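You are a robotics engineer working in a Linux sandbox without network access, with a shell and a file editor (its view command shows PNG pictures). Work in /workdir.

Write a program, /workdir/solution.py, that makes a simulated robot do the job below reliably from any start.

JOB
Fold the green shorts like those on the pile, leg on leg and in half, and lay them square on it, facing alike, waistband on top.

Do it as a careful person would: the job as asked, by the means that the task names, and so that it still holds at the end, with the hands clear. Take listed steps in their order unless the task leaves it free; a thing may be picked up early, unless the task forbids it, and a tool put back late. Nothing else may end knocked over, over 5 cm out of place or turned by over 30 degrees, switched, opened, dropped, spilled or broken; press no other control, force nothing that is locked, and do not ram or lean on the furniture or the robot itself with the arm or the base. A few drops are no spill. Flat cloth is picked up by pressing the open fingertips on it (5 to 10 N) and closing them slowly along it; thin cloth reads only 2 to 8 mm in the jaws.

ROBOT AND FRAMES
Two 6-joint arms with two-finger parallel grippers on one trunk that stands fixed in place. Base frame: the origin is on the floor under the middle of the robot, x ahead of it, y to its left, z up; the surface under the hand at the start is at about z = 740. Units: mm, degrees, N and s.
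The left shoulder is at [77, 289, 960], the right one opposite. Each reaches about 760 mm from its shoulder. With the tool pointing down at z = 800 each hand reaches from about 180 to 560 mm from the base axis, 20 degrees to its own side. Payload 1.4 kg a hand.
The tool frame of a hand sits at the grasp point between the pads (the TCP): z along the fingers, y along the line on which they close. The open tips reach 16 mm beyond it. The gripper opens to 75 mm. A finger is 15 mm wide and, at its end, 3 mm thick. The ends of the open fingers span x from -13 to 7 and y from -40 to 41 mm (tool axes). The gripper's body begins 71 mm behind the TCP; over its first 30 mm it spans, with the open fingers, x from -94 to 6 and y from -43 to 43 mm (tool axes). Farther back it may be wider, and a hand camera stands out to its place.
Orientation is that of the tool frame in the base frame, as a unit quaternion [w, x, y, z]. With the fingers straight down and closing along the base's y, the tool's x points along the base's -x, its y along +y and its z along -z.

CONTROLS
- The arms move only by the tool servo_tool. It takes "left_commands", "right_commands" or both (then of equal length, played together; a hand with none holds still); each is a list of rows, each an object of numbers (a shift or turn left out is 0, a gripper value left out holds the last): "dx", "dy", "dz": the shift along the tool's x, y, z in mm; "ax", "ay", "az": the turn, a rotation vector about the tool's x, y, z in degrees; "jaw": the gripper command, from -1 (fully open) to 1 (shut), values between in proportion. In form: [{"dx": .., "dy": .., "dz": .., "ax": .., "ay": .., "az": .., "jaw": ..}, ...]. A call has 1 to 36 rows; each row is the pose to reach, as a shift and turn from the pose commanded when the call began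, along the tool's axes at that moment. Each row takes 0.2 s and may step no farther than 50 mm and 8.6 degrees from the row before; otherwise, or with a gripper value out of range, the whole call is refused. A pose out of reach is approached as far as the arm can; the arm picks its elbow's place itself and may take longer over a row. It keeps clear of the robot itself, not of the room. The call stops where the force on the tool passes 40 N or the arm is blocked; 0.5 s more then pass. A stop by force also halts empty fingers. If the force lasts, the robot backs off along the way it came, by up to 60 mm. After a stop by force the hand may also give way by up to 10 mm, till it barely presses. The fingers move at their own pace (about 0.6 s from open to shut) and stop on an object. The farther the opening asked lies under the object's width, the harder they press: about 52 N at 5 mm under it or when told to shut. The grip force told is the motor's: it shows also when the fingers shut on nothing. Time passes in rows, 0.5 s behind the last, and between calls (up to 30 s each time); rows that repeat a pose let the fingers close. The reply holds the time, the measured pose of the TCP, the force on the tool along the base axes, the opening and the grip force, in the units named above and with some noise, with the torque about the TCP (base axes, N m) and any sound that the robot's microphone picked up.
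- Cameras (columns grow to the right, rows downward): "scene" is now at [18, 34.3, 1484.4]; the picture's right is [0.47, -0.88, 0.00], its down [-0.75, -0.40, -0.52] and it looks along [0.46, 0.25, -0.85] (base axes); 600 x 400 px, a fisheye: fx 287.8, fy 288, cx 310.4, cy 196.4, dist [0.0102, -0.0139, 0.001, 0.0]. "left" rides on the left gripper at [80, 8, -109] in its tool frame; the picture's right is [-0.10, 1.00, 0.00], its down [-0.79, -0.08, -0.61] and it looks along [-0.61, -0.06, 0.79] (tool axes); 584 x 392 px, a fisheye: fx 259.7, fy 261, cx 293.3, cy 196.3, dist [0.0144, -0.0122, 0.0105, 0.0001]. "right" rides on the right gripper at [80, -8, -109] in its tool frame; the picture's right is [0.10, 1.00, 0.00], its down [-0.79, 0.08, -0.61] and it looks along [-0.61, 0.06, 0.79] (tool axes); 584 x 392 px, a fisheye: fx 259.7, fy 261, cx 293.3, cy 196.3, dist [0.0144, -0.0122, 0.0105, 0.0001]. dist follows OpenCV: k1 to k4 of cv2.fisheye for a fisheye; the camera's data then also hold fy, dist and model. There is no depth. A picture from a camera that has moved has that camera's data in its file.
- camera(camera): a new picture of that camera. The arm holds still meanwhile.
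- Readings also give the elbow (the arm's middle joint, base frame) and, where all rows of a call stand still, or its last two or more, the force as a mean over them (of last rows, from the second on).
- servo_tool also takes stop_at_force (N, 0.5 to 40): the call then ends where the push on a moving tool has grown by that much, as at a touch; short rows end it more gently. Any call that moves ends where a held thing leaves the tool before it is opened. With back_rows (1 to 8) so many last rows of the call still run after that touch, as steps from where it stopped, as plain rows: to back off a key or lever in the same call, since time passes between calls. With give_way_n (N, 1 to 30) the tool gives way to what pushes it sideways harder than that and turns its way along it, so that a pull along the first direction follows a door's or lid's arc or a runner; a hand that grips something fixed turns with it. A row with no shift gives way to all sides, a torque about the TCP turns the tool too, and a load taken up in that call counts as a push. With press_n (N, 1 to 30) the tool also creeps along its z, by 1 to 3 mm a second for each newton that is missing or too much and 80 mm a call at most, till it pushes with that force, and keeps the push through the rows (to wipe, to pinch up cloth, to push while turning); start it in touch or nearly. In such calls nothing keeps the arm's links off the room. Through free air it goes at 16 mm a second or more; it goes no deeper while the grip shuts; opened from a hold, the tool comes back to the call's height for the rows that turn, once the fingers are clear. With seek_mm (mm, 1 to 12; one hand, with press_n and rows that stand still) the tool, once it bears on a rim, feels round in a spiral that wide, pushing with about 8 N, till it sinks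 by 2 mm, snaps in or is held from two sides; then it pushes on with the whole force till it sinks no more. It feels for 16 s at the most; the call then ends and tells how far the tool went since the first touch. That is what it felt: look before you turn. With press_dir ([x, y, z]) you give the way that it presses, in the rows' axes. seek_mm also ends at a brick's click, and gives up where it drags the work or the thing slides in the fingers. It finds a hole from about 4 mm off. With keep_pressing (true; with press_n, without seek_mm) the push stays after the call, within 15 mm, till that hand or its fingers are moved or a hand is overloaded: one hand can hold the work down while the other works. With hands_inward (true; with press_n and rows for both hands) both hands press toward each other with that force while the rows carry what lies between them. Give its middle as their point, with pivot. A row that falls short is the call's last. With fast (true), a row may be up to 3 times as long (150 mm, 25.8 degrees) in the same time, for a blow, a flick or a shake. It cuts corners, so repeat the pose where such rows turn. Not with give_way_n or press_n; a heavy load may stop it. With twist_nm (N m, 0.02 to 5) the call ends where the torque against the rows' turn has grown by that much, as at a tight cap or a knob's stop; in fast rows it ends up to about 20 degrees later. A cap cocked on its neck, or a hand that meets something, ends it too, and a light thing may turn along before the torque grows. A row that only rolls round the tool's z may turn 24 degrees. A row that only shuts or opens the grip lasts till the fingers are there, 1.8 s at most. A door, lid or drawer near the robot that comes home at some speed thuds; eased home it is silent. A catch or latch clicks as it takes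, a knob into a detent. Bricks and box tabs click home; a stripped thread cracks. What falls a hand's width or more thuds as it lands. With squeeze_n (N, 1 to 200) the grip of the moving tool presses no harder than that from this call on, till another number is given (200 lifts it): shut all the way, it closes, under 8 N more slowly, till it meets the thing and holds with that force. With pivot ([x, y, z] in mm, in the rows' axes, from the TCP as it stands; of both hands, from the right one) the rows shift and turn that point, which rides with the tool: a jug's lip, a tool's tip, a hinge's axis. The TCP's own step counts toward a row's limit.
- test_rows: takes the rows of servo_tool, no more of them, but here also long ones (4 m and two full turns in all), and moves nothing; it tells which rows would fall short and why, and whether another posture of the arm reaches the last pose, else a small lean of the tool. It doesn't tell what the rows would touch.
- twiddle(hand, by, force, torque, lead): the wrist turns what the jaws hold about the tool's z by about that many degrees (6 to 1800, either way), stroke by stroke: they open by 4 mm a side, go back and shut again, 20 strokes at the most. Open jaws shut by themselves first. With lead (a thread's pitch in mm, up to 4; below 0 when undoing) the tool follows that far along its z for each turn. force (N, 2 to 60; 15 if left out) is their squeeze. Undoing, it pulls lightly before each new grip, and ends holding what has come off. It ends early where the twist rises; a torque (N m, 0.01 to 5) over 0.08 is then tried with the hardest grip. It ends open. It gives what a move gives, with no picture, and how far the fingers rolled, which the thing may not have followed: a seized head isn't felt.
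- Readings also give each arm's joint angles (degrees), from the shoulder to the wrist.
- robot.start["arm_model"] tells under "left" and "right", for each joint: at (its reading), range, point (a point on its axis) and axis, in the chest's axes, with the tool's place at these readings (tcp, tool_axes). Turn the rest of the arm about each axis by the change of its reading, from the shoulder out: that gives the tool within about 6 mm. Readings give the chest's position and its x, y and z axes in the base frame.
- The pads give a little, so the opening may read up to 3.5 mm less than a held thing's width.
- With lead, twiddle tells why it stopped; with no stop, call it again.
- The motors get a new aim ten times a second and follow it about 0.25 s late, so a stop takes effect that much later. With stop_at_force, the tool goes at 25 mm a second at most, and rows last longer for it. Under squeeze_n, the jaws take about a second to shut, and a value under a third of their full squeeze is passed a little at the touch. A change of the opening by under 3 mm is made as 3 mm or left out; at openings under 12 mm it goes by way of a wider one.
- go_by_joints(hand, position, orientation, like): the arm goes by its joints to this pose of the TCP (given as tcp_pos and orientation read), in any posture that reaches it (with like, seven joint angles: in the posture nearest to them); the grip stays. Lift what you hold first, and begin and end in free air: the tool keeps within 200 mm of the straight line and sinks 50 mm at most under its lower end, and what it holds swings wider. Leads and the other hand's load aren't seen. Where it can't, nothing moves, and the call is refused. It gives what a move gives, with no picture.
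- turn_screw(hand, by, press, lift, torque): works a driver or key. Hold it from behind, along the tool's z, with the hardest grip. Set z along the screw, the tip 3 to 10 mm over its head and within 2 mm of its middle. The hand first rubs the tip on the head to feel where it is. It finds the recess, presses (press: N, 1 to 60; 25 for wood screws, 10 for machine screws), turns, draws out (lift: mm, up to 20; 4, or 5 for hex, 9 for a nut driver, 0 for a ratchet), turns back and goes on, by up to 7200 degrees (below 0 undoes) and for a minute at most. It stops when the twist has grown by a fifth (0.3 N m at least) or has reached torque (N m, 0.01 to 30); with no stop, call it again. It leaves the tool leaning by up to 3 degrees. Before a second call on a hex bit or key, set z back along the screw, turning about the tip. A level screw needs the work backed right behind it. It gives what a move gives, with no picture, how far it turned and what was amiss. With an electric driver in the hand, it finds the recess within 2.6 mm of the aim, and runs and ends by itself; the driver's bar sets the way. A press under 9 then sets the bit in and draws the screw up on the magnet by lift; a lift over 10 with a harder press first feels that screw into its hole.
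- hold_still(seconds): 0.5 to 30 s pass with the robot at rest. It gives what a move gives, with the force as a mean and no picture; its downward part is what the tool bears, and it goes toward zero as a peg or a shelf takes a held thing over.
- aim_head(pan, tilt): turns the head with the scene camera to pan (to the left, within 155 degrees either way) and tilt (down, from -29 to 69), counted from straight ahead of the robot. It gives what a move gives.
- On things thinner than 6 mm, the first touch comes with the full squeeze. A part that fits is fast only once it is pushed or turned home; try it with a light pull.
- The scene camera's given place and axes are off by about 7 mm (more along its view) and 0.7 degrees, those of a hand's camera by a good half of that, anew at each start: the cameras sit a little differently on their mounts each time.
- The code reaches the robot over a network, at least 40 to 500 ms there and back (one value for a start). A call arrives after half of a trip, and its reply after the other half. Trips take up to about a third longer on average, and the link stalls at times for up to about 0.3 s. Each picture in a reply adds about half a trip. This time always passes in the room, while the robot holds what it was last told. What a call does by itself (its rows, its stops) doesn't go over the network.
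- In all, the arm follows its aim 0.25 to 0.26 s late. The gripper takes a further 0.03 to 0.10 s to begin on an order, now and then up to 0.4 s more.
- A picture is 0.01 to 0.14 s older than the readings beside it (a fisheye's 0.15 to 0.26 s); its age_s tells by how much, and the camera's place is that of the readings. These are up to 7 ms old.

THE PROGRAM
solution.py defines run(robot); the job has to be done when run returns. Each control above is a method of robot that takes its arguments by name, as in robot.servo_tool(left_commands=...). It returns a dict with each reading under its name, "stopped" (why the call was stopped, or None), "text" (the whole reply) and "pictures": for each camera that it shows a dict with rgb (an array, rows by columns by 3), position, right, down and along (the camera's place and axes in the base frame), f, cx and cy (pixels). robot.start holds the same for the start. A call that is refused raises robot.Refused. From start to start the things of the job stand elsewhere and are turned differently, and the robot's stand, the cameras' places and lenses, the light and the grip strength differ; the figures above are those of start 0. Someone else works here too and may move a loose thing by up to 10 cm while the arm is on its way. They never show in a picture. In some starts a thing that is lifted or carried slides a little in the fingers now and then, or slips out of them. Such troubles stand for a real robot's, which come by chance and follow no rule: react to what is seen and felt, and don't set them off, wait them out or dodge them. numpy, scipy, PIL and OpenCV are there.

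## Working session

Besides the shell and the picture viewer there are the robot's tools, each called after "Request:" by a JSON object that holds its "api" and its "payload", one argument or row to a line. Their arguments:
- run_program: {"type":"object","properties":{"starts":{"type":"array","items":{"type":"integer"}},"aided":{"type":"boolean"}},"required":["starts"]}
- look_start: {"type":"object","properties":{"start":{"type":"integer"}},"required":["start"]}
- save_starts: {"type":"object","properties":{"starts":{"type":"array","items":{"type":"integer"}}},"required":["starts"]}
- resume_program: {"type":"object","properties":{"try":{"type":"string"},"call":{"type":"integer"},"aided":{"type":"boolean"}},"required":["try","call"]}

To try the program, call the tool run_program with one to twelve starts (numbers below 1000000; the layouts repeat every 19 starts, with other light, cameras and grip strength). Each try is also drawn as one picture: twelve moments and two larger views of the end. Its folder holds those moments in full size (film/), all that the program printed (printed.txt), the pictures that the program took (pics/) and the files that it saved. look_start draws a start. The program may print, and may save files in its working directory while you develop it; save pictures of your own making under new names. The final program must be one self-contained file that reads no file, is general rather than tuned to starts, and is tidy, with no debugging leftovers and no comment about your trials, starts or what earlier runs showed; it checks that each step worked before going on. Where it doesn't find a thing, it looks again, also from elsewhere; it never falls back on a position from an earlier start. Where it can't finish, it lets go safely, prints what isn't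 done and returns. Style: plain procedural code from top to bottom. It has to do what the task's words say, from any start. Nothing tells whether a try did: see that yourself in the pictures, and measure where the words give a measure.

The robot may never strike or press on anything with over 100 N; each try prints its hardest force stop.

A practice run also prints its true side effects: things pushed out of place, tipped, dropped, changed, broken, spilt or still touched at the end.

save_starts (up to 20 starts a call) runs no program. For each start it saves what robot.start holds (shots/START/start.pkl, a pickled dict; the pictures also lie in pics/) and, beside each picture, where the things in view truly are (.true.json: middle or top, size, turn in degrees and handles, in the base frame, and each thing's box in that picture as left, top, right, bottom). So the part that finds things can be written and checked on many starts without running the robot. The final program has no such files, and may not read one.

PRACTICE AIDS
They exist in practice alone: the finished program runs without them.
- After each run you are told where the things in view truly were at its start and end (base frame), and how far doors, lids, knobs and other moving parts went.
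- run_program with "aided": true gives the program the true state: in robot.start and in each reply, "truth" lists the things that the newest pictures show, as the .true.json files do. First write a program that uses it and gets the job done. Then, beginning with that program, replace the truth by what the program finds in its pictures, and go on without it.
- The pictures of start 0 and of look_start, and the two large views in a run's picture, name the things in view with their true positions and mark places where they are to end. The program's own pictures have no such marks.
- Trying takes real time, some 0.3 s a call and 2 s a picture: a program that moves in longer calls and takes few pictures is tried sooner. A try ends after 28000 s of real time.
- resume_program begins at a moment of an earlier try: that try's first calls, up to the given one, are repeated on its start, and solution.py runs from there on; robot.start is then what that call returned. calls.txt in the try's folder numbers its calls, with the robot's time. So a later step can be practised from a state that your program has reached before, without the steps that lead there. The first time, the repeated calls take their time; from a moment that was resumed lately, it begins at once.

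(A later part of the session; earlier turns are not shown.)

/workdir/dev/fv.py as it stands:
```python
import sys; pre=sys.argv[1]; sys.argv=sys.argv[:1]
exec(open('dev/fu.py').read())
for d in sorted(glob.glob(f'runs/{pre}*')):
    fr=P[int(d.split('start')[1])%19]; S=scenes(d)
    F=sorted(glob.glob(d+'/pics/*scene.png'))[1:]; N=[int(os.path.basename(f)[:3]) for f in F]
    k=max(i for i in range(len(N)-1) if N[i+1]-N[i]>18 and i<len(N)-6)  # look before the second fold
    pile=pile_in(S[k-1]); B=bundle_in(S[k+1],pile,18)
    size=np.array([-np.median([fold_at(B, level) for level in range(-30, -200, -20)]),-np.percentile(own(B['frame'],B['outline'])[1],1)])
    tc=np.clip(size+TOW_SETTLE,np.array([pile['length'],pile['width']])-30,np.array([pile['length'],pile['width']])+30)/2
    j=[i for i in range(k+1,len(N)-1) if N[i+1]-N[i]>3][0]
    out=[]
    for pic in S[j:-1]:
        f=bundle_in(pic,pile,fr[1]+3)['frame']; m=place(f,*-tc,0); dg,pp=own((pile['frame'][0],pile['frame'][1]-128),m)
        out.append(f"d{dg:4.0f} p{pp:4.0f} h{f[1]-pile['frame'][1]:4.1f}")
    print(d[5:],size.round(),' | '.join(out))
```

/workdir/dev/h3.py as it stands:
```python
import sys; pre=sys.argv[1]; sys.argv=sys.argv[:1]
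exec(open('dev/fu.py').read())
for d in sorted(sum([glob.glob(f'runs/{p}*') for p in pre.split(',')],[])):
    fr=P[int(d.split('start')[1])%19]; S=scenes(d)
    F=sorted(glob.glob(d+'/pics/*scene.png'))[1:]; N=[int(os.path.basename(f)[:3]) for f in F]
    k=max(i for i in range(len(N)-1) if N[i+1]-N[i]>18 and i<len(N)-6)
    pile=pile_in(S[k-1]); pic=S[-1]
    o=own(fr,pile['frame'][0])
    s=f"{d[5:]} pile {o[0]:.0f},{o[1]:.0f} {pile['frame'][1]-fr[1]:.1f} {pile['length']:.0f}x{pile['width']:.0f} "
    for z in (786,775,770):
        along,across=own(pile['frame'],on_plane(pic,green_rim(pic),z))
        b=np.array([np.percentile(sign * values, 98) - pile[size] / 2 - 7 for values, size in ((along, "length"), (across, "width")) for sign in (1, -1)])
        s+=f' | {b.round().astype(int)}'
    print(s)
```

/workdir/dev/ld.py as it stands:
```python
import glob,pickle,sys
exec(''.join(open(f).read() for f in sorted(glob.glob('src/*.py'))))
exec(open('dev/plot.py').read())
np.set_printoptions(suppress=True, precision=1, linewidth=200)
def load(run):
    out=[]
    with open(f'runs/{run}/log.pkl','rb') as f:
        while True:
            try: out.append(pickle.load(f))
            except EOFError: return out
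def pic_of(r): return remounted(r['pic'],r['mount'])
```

Request:
{"api": "run_program", "payload": {
  "starts": [249,251,253,255,256,257,259,260,261,262,263,264]
}}

```text
start 249: the program ran to its end; ended at 263 s after 136 calls; force stops 0; side effects: none; picture: runs/096_start249/film.png
truly, at the start (base frame, mm): green shorts middle [458.0, 16.0, 743.0], its own corners (two of the hem, then the upper outer ends) [[170.0, 288.0, 746.0], [277.0, -337.0, 746.0], [729.0, -139.0, 747.0], [663.0, 248.0, 751.0]], the middle of its top edge [697.0, 56.0, 742.0], 100% lying open
truly, at the end (base frame, mm): green shorts middle [391.0, -608.0, 780.0], its own corners (two of the hem, then the upper outer ends) [[479.0, -779.0, 782.0], [423.0, -805.0, 774.0], [553.0, -630.0, 802.0], [545.0, -633.0, 777.0]], the middle of its top edge [524.0, -459.0, 747.0], 33% lying open; folded beige shorts middle [407.0, -654.0, 764.0], turned -92.0 degrees; folded blue shorts middle [399.0, -652.0, 748.0], turned -95.0 degrees
truly, parts that move: radio tuning knob turns from 0 (shut) to 270 (open) degrees: 0 at the start, 0 to 0 on the way, 0 at the end; radio volume knob turns from 0 (shut) to 270 (open) degrees: 0 at the start, 0 to 0 on the way, 0 at the end
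Not done: the shorts are not square on the pile: their edges lie [ 6.  4. 53.  1.] mm beyond it (far, near, left, right)

start 251: the program ran to its end; ended at 255 s after 140 calls; force stops 0; side effects: none; picture: runs/096_start251/film.png
truly, at the start (base frame, mm): green shorts middle [506.0, 32.0, 743.0], its own corners (two of the hem, then the upper outer ends) [[250.0, 335.0, 746.0], [287.0, -298.0, 746.0], [759.0, -152.0, 747.0], [735.0, 240.0, 751.0]], the middle of its top edge [748.0, 46.0, 742.0], 100% lying open
truly, at the end (base frame, mm): green shorts middle [341.0, -503.0, 781.0], its own corners (two of the hem, then the upper outer ends) [[439.0, -644.0, 790.0], [424.0, -663.0, 773.0], [497.0, -546.0, 799.0], [502.0, -515.0, 775.0]], the middle of its top edge [473.0, -358.0, 785.0], 32% lying open; folded beige shorts middle [368.0, -527.0, 764.0], turned -85.0 degrees; folded blue shorts middle [361.0, -526.0, 748.0], turned -87.0 degrees
truly, parts that move: radio volume knob turns from 0 (shut) to 270 (open) degrees: 0 at the start, 0 to 0 on the way, 0 at the end; radio tuning knob turns from 0 (shut) to 270 (open) degrees: 0 at the start, 0 to 0 on the way, 0 at the end
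Done: the shorts lie folded on the pile.

start 253: the program ran to its end; ended at 261 s after 132 calls; force stops 0; side effects: none; picture: runs/096_start253/film.png
truly, at the start (base frame, mm): green shorts middle [460.0, 23.0, 743.0], its own corners (two of the hem, then the upper outer ends) [[205.0, 326.0, 746.0], [240.0, -307.0, 746.0], [712.0, -162.0, 747.0], [690.0, 230.0, 751.0]], the middle of its top edge [702.0, 36.0, 742.0], 100% lying open
truly, at the end (base frame, mm): green shorts middle [388.0, -571.0, 781.0], its own corners (two of the hem, then the upper outer ends) [[413.0, -759.0, 794.0], [397.0, -752.0, 769.0], [511.0, -670.0, 792.0], [530.0, -643.0, 775.0]], the middle of its top edge [561.0, -485.0, 784.0], 32% lying open; folded beige shorts middle [395.0, -586.0, 764.0], turned -104.0 degrees; folded blue shorts middle [394.0, -575.0, 748.0], turned -107.0 degrees
truly, parts that move: radio tuning knob turns from 0 (shut) to 270 (open) degrees: 0 at the start, 0 to 0 on the way, 0 at the end; radio volume knob turns from 0 (shut) to 270 (open) degrees: 0 at the start, 0 to 0 on the way, 0 at the end
Done: the shorts lie folded on the pile.

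start 255: the program ran to its end; ended at 264 s after 137 calls; force stops 0; side effects: none; picture: runs/096_start255/film.png
truly, at the start (base frame, mm): green shorts middle [532.0, 133.0, 743.0], its own corners (two of the hem, then the upper outer ends) [[308.0, 460.0, 746.0], [281.0, -173.0, 746.0], [765.0, -76.0, 747.0], [781.0, 317.0, 751.0]], the middle of its top edge [774.0, 123.0, 742.0], 100% lying open
truly, at the end (base frame, mm): green shorts middle [417.0, -512.0, 781.0], its own corners (two of the hem, then the upper outer ends) [[499.0, -688.0, 789.0], [481.0, -688.0, 772.0], [574.0, -550.0, 790.0], [581.0, -507.0, 774.0]], the middle of its top edge [543.0, -360.0, 788.0], 33% lying open; folded beige shorts middle [448.0, -530.0, 764.0], turned -81.0 degrees; folded blue shorts middle [442.0, -526.0, 748.0], turned -84.0 degrees
truly, parts that move: radio volume knob turns from 0 (shut) to 270 (open) degrees: 0 at the start, 0 to 0 on the way, 0 at the end; radio tuning knob turns from 0 (shut) to 270 (open) degrees: 0 at the start, 0 to 0 on the way, 0 at the end
Not done: the shorts are not square on the pile: their edges lie [-9. 20. 14. 14.] mm beyond it (far, near, left, right)

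start 256: the program ran to its end; ended at 258 s after 135 calls; force stops 0; side effects: none; picture: runs/096_start256/film.png
truly, at the start (base frame, mm): green shorts middle [459.0, -46.0, 743.0], its own corners (two of the hem, then the upper outer ends) [[257.0, 295.0, 746.0], [188.0, -335.0, 746.0], [678.0, -269.0, 747.0], [720.0, 122.0, 751.0]], the middle of its top edge [700.0, -72.0, 742.0], 100% lying open
truly, at the end (base frame, mm): green shorts middle [380.0, -727.0, 780.0], its own corners (two of the hem, then the upper outer ends) [[531.0, -849.0, 771.0], [508.0, -853.0, 773.0], [538.0, -699.0, 805.0], [540.0, -695.0, 778.0]], the middle of its top edge [447.0, -536.0, 777.0], 32% lying open; folded beige shorts middle [405.0, -728.0, 764.0], turned -64.0 degrees; folded blue shorts middle [387.0, -715.0, 748.0], turned -67.0 degrees
truly, parts that move: radio volume knob turns from 0 (shut) to 270 (open) degrees: 0 at the start, 0 to 0 on the way, 0 at the end; radio tuning knob turns from 0 (shut) to 270 (open) degrees: 0 at the start, 0 to 0 on the way, 0 at the end
Done: the shorts lie folded on the pile.

start 257: the program ran to its end; ended at 265 s after 137 calls; force stops 0; side effects: none; picture: runs/096_start257/film.png
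truly, at the start (base frame, mm): green shorts middle [490.0, -35.0, 743.0], its own corners (two of the hem, then the upper outer ends) [[199.0, 234.0, 746.0], [313.0, -390.0, 746.0], [763.0, -187.0, 747.0], [692.0, 199.0, 751.0]], the middle of its top edge [728.0, 8.0, 742.0], 100% lying open
truly, at the end (base frame, mm): green shorts middle [404.0, -660.0, 781.0], its own corners (two of the hem, then the upper outer ends) [[541.0, -787.0, 779.0], [520.0, -787.0, 773.0], [568.0, -653.0, 799.0], [562.0, -654.0, 779.0]], the middle of its top edge [489.0, -480.0, 776.0], 31% lying open; folded beige shorts middle [424.0, -669.0, 764.0], turned -65.0 degrees; folded blue shorts middle [406.0, -656.0, 748.0], turned -68.0 degrees
truly, parts that move: radio volume knob turns from 0 (shut) to 270 (open) degrees: 0 at the start, 0 to 0 on the way, 0 at the end; radio tuning knob turns from 0 (shut) to 270 (open) degrees: 0 at the start, 0 to 0 on the way, 0 at the end
Not done: the shorts are not square on the pile: their edges lie [ -5.   0. -28.   4.] mm beyond it (far, near, left, right)

start 259: the program ran to its end; ended at 246 s after 127 calls; force stops 0; side effects: none; picture: runs/096_start259/film.png
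truly, at the start (base frame, mm): green shorts middle [512.0, 118.0, 743.0], its own corners (two of the hem, then the upper outer ends) [[214.0, 379.0, 746.0], [344.0, -241.0, 746.0], [789.0, -27.0, 747.0], [708.0, 357.0, 751.0]], the middle of its top edge [749.0, 167.0, 742.0], 100% lying open
truly, at the end (base frame, mm): green shorts middle [494.0, -491.0, 781.0], its own corners (two of the hem, then the upper outer ends) [[587.0, -648.0, 783.0], [557.0, -668.0, 770.0], [647.0, -526.0, 799.0], [638.0, -532.0, 772.0]], the middle of its top edge [628.0, -355.0, 772.0], 31% lying open
truly, parts that move: radio volume knob turns from 0 (shut) to 270 (open) degrees: 0 at the start, 0 to 0 on the way, 0 at the end; radio tuning knob turns from 0 (shut) to 270 (open) degrees: 0 at the start, 0 to 0 on the way, 0 at the end
Done: the shorts lie folded on the pile.

start 260: the program ran to its end; ended at 243 s after 121 calls; force stops 0; side effects: none; picture: runs/096_start260/film.png
truly, at the start (base frame, mm): green shorts middle [456.0, 137.0, 743.0], its own corners (two of the hem, then the upper outer ends) [[204.0, 443.0, 746.0], [233.0, -190.0, 746.0], [706.0, -50.0, 747.0], [688.0, 342.0, 751.0]], the middle of its top edge [698.0, 148.0, 742.0], 100% lying open
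truly, at the end (base frame, mm): green shorts middle [360.0, -466.0, 781.0], its own corners (two of the hem, then the upper outer ends) [[367.0, -649.0, 784.0], [329.0, -661.0, 770.0], [477.0, -572.0, 795.0], [483.0, -551.0, 774.0]], the middle of its top edge [545.0, -392.0, 785.0], 33% lying open; folded beige shorts middle [364.0, -491.0, 764.0], turned -112.0 degrees; folded blue shorts middle [370.0, -477.0, 748.0], turned -115.0 degrees
truly, parts that move: radio volume knob turns from 0 (shut) to 270 (open) degrees: 0 at the start, 0 to 0 on the way, 0 at the end; radio tuning knob turns from 0 (shut) to 270 (open) degrees: 0 at the start, 0 to 0 on the way, 0 at the end
Done: the shorts lie folded on the pile.

start 261: the program ran to its end; ended at 268 s after 121 calls; force stops 0; side effects: none; picture: runs/096_start261/film.png
truly, at the start (base frame, mm): green shorts middle [476.0, 132.0, 743.0], its own corners (two of the hem, then the upper outer ends) [[182.0, 398.0, 746.0], [303.0, -225.0, 746.0], [751.0, -17.0, 747.0], [676.0, 368.0, 751.0]], the middle of its top edge [714.0, 178.0, 742.0], 100% lying open
truly, at the end (base frame, mm): green shorts middle [427.0, -511.0, 781.0], its own corners (two of the hem, then the upper outer ends) [[513.0, -682.0, 777.0], [472.0, -691.0, 772.0], [569.0, -578.0, 787.0], [580.0, -540.0, 771.0]], the middle of its top edge [577.0, -387.0, 787.0], 32% lying open; folded beige shorts middle [440.0, -528.0, 764.0], turned -86.0 degrees
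truly, parts that move: radio volume knob turns from 0 (shut) to 270 (open) degrees: 0 at the start, 0 to 0 on the way, 0 at the end; radio tuning knob turns from 0 (shut) to 270 (open) degrees: 0 at the start, 0 to 0 on the way, 0 at the end
Done: the shorts lie folded on the pile.

start 262: the program ran to its end; ended at 258 s after 139 calls; force stops 0; side effects: none; picture: runs/096_start262/film.png
truly, at the start (base frame, mm): green shorts middle [462.0, 3.0, 743.0], its own corners (two of the hem, then the upper outer ends) [[239.0, 331.0, 746.0], [210.0, -302.0, 746.0], [694.0, -206.0, 747.0], [712.0, 186.0, 751.0]], the middle of its top edge [704.0, -8.0, 742.0], 100% lying open; folded beige shorts middle [367.0, -628.0, 764.0], turned -68.0 degrees; folded blue shorts middle [352.0, -617.0, 748.0], turned -71.0 degrees
truly, at the end (base frame, mm): green shorts middle [343.0, -620.0, 781.0], its own corners (two of the hem, then the upper outer ends) [[456.0, -767.0, 790.0], [450.0, -770.0, 763.0], [503.0, -627.0, 795.0], [504.0, -595.0, 775.0]], the middle of its top edge [438.0, -449.0, 783.0], 32% lying open; folded beige shorts middle [367.0, -628.0, 764.0], turned -68.0 degrees; folded blue shorts middle [352.0, -617.0, 748.0], turned -71.0 degrees
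truly, parts that move: radio volume knob turns from 0 (shut) to 270 (open) degrees: 0 at the start, 0 to 0 on the way, 0 at the end; radio tuning knob turns from 0 (shut) to 270 (open) degrees: 0 at the start, 0 to 0 on the way, 0 at the end
Done: the shorts lie folded on the pile.

start 263: the program ran to its end; ended at 255 s after 132 calls; force stops 0; side effects: none; picture: runs/096_start263/film.png
truly, at the start (base frame, mm): green shorts middle [473.0, -1.0, 743.0], its own corners (two of the hem, then the upper outer ends) [[229.0, 311.0, 746.0], [242.0, -323.0, 746.0], [719.0, -194.0, 747.0], [710.0, 199.0, 751.0]], the middle of its top edge [715.0, 4.0, 742.0], 100% lying open
truly, at the end (base frame, mm): green shorts middle [408.0, -626.0, 781.0], its own corners (two of the hem, then the upper outer ends) [[530.0, -754.0, 777.0], [519.0, -758.0, 773.0], [570.0, -620.0, 805.0], [575.0, -613.0, 776.0]], the middle of its top edge [503.0, -447.0, 779.0], 30% lying open; folded beige shorts middle [425.0, -628.0, 764.0], turned -68.0 degrees; folded blue shorts middle [411.0, -617.0, 748.0], turned -71.0 degrees
truly, parts that move: radio volume knob turns from 0 (shut) to 270 (open) degrees: 0 at the start, 0 to 0 on the way, 0 at the end; radio tuning knob turns from 0 (shut) to 270 (open) degrees: 0 at the start, 0 to 0 on the way, 0 at the end
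Done: the shorts lie folded on the pile.

start 264: the program ran to its end; ended at 254 s after 132 calls; force stops 0; side effects: none; picture: runs/096_start264/film.png
truly, at the start (base frame, mm): green shorts middle [439.0, 90.0, 743.0], its own corners (two of the hem, then the upper outer ends) [[184.0, 393.0, 746.0], [219.0, -240.0, 746.0], [691.0, -94.0, 747.0], [669.0, 298.0, 751.0]], the middle of its top edge [681.0, 104.0, 742.0], 100% lying open
truly, at the end (base frame, mm): green shorts middle [451.0, -476.0, 781.0], its own corners (two of the hem, then the upper outer ends) [[517.0, -643.0, 779.0], [485.0, -657.0, 764.0], [591.0, -549.0, 791.0], [586.0, -537.0, 765.0]], the middle of its top edge [612.0, -360.0, 773.0], 32% lying open; folded beige shorts middle [440.0, -484.0, 764.0], turned -94.0 degrees
truly, parts that move: radio volume knob turns from 0 (shut) to 270 (open) degrees: 0 at the start, 0 to 0 on the way, 0 at the end; radio tuning knob turns from 0 (shut) to 270 (open) degrees: 0 at the start, 0 to 0 on the way, 0 at the end
Done: the shorts lie folded on the pile.
```

```bash
cd /workdir; cat >> dev/ends.txt <<'E'
096_start249 391 -608  479 -779 423 -805 553 -630 545 -633  524 -459
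096_start251 341 -503  439 -644 424 -663 497 -546 502 -515  473 -358
096_start253 388 -571  413 -759 397 -752 511 -670 530 -643  561 -485
096_start255 417 -512  499 -688 481 -688 574 -550 581 -507  543 -360
096_start256 380 -727  531 -849 508 -853 538 -699 540 -695  447 -536
096_start257 404 -660  541 -787 520 -787 568 -653 562 -654  489 -480
096_start259 494 -491  587 -648 557 -668 647 -526 638 -532  628 -355
096_start260 360 -466  367 -649 329 -661 477 -572 483 -551  545 -392
096_start261 427 -511  513 -682 472 -691 569 -578 580 -540  577 -387
096_start262 343 -620  456 -767 450 -770 503 -627 504 -595  438 -449
096_start263 408 -626  530 -754 519 -758 570 -620 575 -613  503 -447
096_start264 451 -476  517 -643 485 -657 591 -549 586 -537  612 -360
E
python3 dev/fu.py 096 6; python3 dev/fv.py 096; python3 dev/h3.py 096
```

```text
096_start249 mid (-18,45) hems (76,-122) (21,-150) waist (145,29) (137,26) (110,199) seen a -144..154 c -150..220 edges [ 6.  0. 48. -8.] size [ 6. 39.]
096_start251 mid (-25,26) hems (61,-123) (44,-140) waist (127,-30) (135,0) (119,159) seen a -154..135 c -135..179 edges [ -4.  10.   6. -18.] size [  6. -12.]
096_start253 mid (-10,13) hems (59,-164) (42,-161) waist (133,-53) (145,-23) (137,138) seen a -148..143 c -166..162 edges [  6.   4. -11.   5.] size [ 9. -6.]
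096_start255 mid (-28,23) hems (26,-164) (8,-161) waist (121,-39) (135,2) (120,153) seen a -164..137 c -167..178 edges [-4. 20.  5.  6.] size [16. 11.]
096_start256 mid (-22,12) hems (60,-164) (38,-158) waist (132,-32) (136,-30) (122,154) seen a -145..136 c -153..171 edges [-3.  1. -2.  5.] size [-2.  4.]
096_start257 mid (-14,17) hems (56,-156) (37,-148) waist (137,-46) (131,-45) (139,144) seen a -141..141 c -150..157 edges [ -0.  -3. -15.  -2.] size [ -3. -17.]
096_start259 mid (-5,18) hems (71,-148) (39,-165) waist (143,-33) (134,-38) (142,139) seen a -142..151 c -150..160 edges [  4.  -2. -12.   6.] size [ 2. -6.]
096_start260 mid (-13,22) hems (62,-145) (31,-171) waist (135,-33) (133,-11) (131,160) seen a -152..141 c -158..169 edges [-4.  8.  1. 12.] size [ 4. 13.]
096_start261 mid (-12,18) hems (62,-159) (21,-165) waist (125,-59) (139,-22) (147,131) seen a -159..150 c -152..155 edges [  8.  15. -18.   6.] size [ 22. -11.]
096_start262 mid (-19,16) hems (30,-162) (24,-163) waist (126,-50) (139,-21) (133,139) seen a -151..140 c -165..167 edges [ 0.  7. -6.  4.] size [ 7. -2.]
096_start263 mid (-15,8) hems (50,-156) (38,-156) waist (137,-47) (145,-42) (140,139) seen a -141..145 c -151..154 edges [  6.  -3. -19.  -2.] size [  2. -21.]
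096_start264 mid (11,9) hems (89,-153) (58,-169) waist (156,-54) (150,-43) (164,136) seen a -121..164 c -157..150 edges [ 25. -23. -22.  11.] size [  2. -11.]
[-14.2  18.9 133.6 149.2   3.2   2.8  -3.7   2.1] [10.2 10.  14.5 18.3  8.2 11.  18.7  8.6]
096_start249 [269. 331.] d-125 p -17 h11.1 | d -13 p -14 h 6.8 | d -11 p -14 h 6.8 | d  -4 p -15 h 6.3 | d  -4 p -16 h 6.2
096_start251 [267. 312.] d-124 p -23 h 9.2 | d -13 p -13 h 5.9 | d  -3 p -15 h 5.3 | d  -3 p -15 h 5.1
096_start253 [262. 315.] d-124 p   0 h 8.8 | d -19 p   2 h 4.6 | d   1 p  -3 h 1.5 | d  -1 p  -1 h 3.1
096_start255 [268. 332.] d-132 p  -2 h17.3 | d -21 p   1 h10.4 | d  -6 p  -4 h 8.0 | d   2 p  -6 h 6.0 | d   2 p  -7 h 6.1
096_start256 [268. 318.] d-141 p -33 h 4.8 | d   3 p  -2 h 4.3 | d   7 p  -3 h 3.5
096_start257 [264. 313.] d-120 p -20 h-2.1 | d   2 p  -2 h-1.3 | d   2 p  -2 h-1.5
096_start259 [258. 316.] d-129 p   6 h 5.4 | d -10 p   8 h 1.5 | d  -3 p   6 h 2.0 | d  -4 p   6 h 1.8
096_start260 [253. 329.] d-146 p  -1 h15.4 | d -11 p  -1 h 3.4 | d  -3 p  -4 h 1.6 | d   0 p  -4 h 2.1 | d  -0 p  -3 h 2.6
096_start261 [265. 314.] d-154 p   7 h 7.0 | d -22 p  16 h 4.7 | d  -0 p   7 h-1.7 | d  -0 p   5 h-2.3
096_start262 [261. 321.] d-165 p  -8 h 5.5 | d -32 p   9 h 7.5 | d   2 p   1 h 2.3 | d   2 p   0 h 2.2
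096_start263 [262. 304.] d-128 p  -6 h 3.4 | d -12 p   8 h 2.9 | d  -5 p   7 h 2.4 | d   2 p   6 h 1.3 | d   2 p   6 h 1.4
096_start264 [257. 319.] d-151 p  21 h10.9 | d  -6 p  17 h-3.4 | d  -4 p  14 h-4.7 | d  -3 p  16 h-3.9
096_start249 pile 2,5 0.5 271x299  | [ 1 11 63 -8] | [ 9  7 56  4] | [13  5 53 10]
096_start251 pile 3,5 0.5 270x301  | [-13  16  21 -21] | [ -6  14  16 -11] | [-3 13 13 -6]
096_start253 pile 2,4 0.0 270x302  | [-7 15 -7  6] | [  4  10 -12  16] | [  8   7 -15  21]
096_start255 pile 2,2 0.5 273x304  | [-13  26  24   5] | [-6 23 17 17] | [-3 22 14 23]
096_start256 pile 2,3 0.5 273x302  | [-8  4 13 -6] | [-5  6  3  9] | [-4  7 -2 16]
096_start257 pile 3,4 0.5 274x299  | [ -6   2 -15  -8] | [ -2   3 -25   7] | [ -1   4 -29  13]
096_start259 pile 2,3 0.0 271x300  | [ 1  6  5 -8] | [10  2 -1  3] | [14  0 -4  8]
096_start260 pile 1,5 -0.5 269x300  | [-10  16  11   0] | [ 0 10  8  8] | [ 5  8  7 11]
096_start261 pile 3,4 0.0 272x302  | [ -1  23 -15  -6] | [  7  20 -22   5] | [ 11  18 -25  10]
096_start262 pile 2,3 0.5 273x302  | [-7 11  8  3] | [-3 13  0 17] | [-2 13 -4 23]
096_start263 pile 3,3 0.5 273x301  | [-2  2  0 -8] | [ 2  2 -9  6] | [  4   2 -13  12]
096_start264 pile 7,4 1.0 272x303  | [  9  -9 -13  -1] | [ 19 -14 -18   9] | [ 23 -16 -20  14]
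```

View /workdir/dev/a.png

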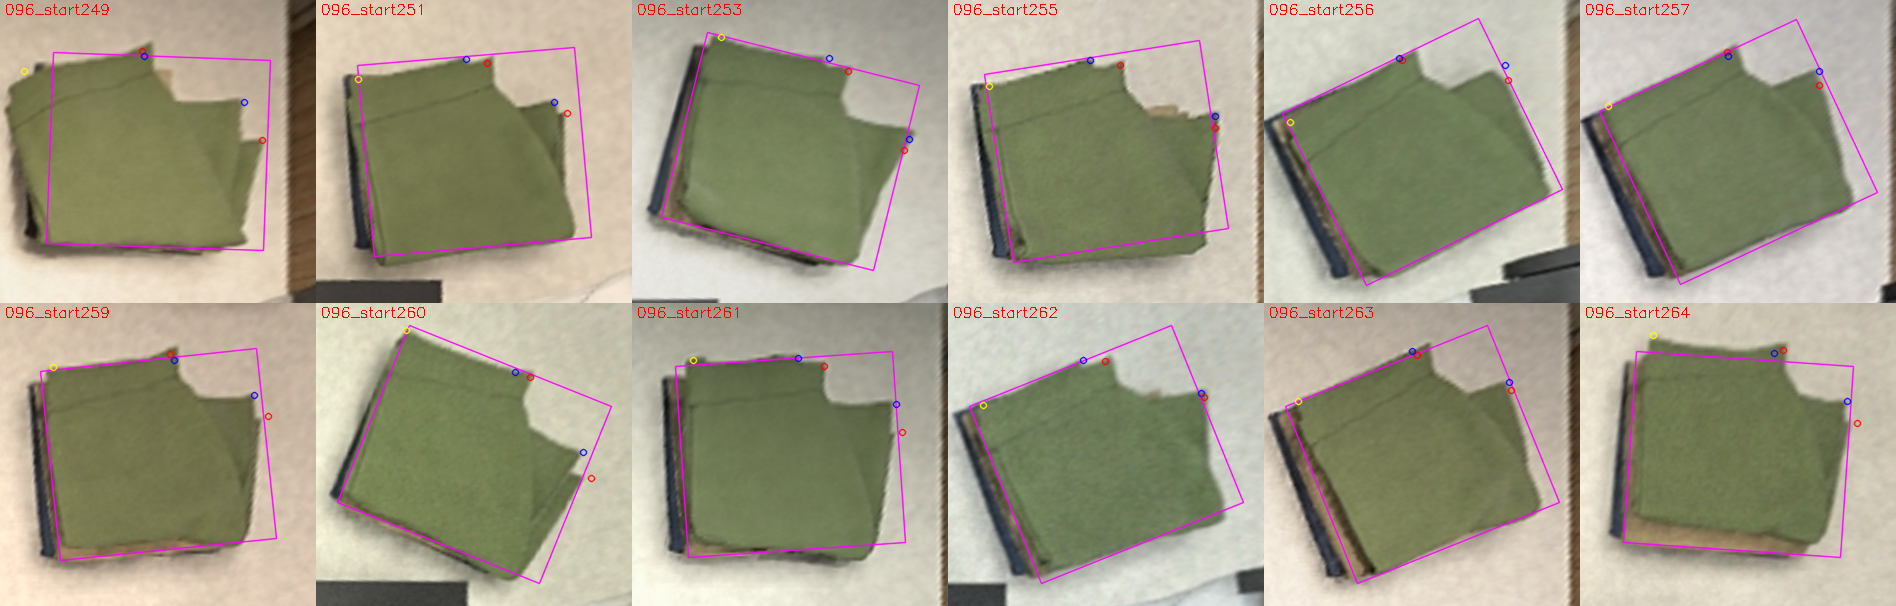

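```bash
cd /workdir; ls runs | tail -15; cat dev/h4.py; ls runs/096_start249; cat runs/096_start249/printed.txt
```

```text
095_start244
095_start245
095_start246
096_start249
096_start251
096_start253
096_start255
096_start256
096_start257
096_start259
096_start260
096_start261
096_start262
096_start263
096_start264
import sys; sys.argv=sys.argv[:1]
exec(open('dev/fu.py').read())
ims=[]
for run in ('094_start225','094_start219','094_start210'):
    d='runs/'+run; fr=P[int(d.split('start')[1])%19]; S=scenes(d); c=fr[0]
    for pic in S[-5:-1]:
        im,px=canvas(pic,782,c[0]-260,c[0]+220,c[1]-260,c[1]+240,500/470)
        im=np.clip(im*(215/np.percentile(im,90)),0,255).astype(np.uint8)
        rect(im,px,fr,-139,139,-158.5,158.5,(255,0,255)); ims.append(im)
sheet(ims,4)
calls.txt
film
film.png
pics
printed.txt
solution.py
Not done: the shorts are not square on the pile: their edges lie [ 6.  4. 53.  1.] mm beyond it (far, near, left, right)
```

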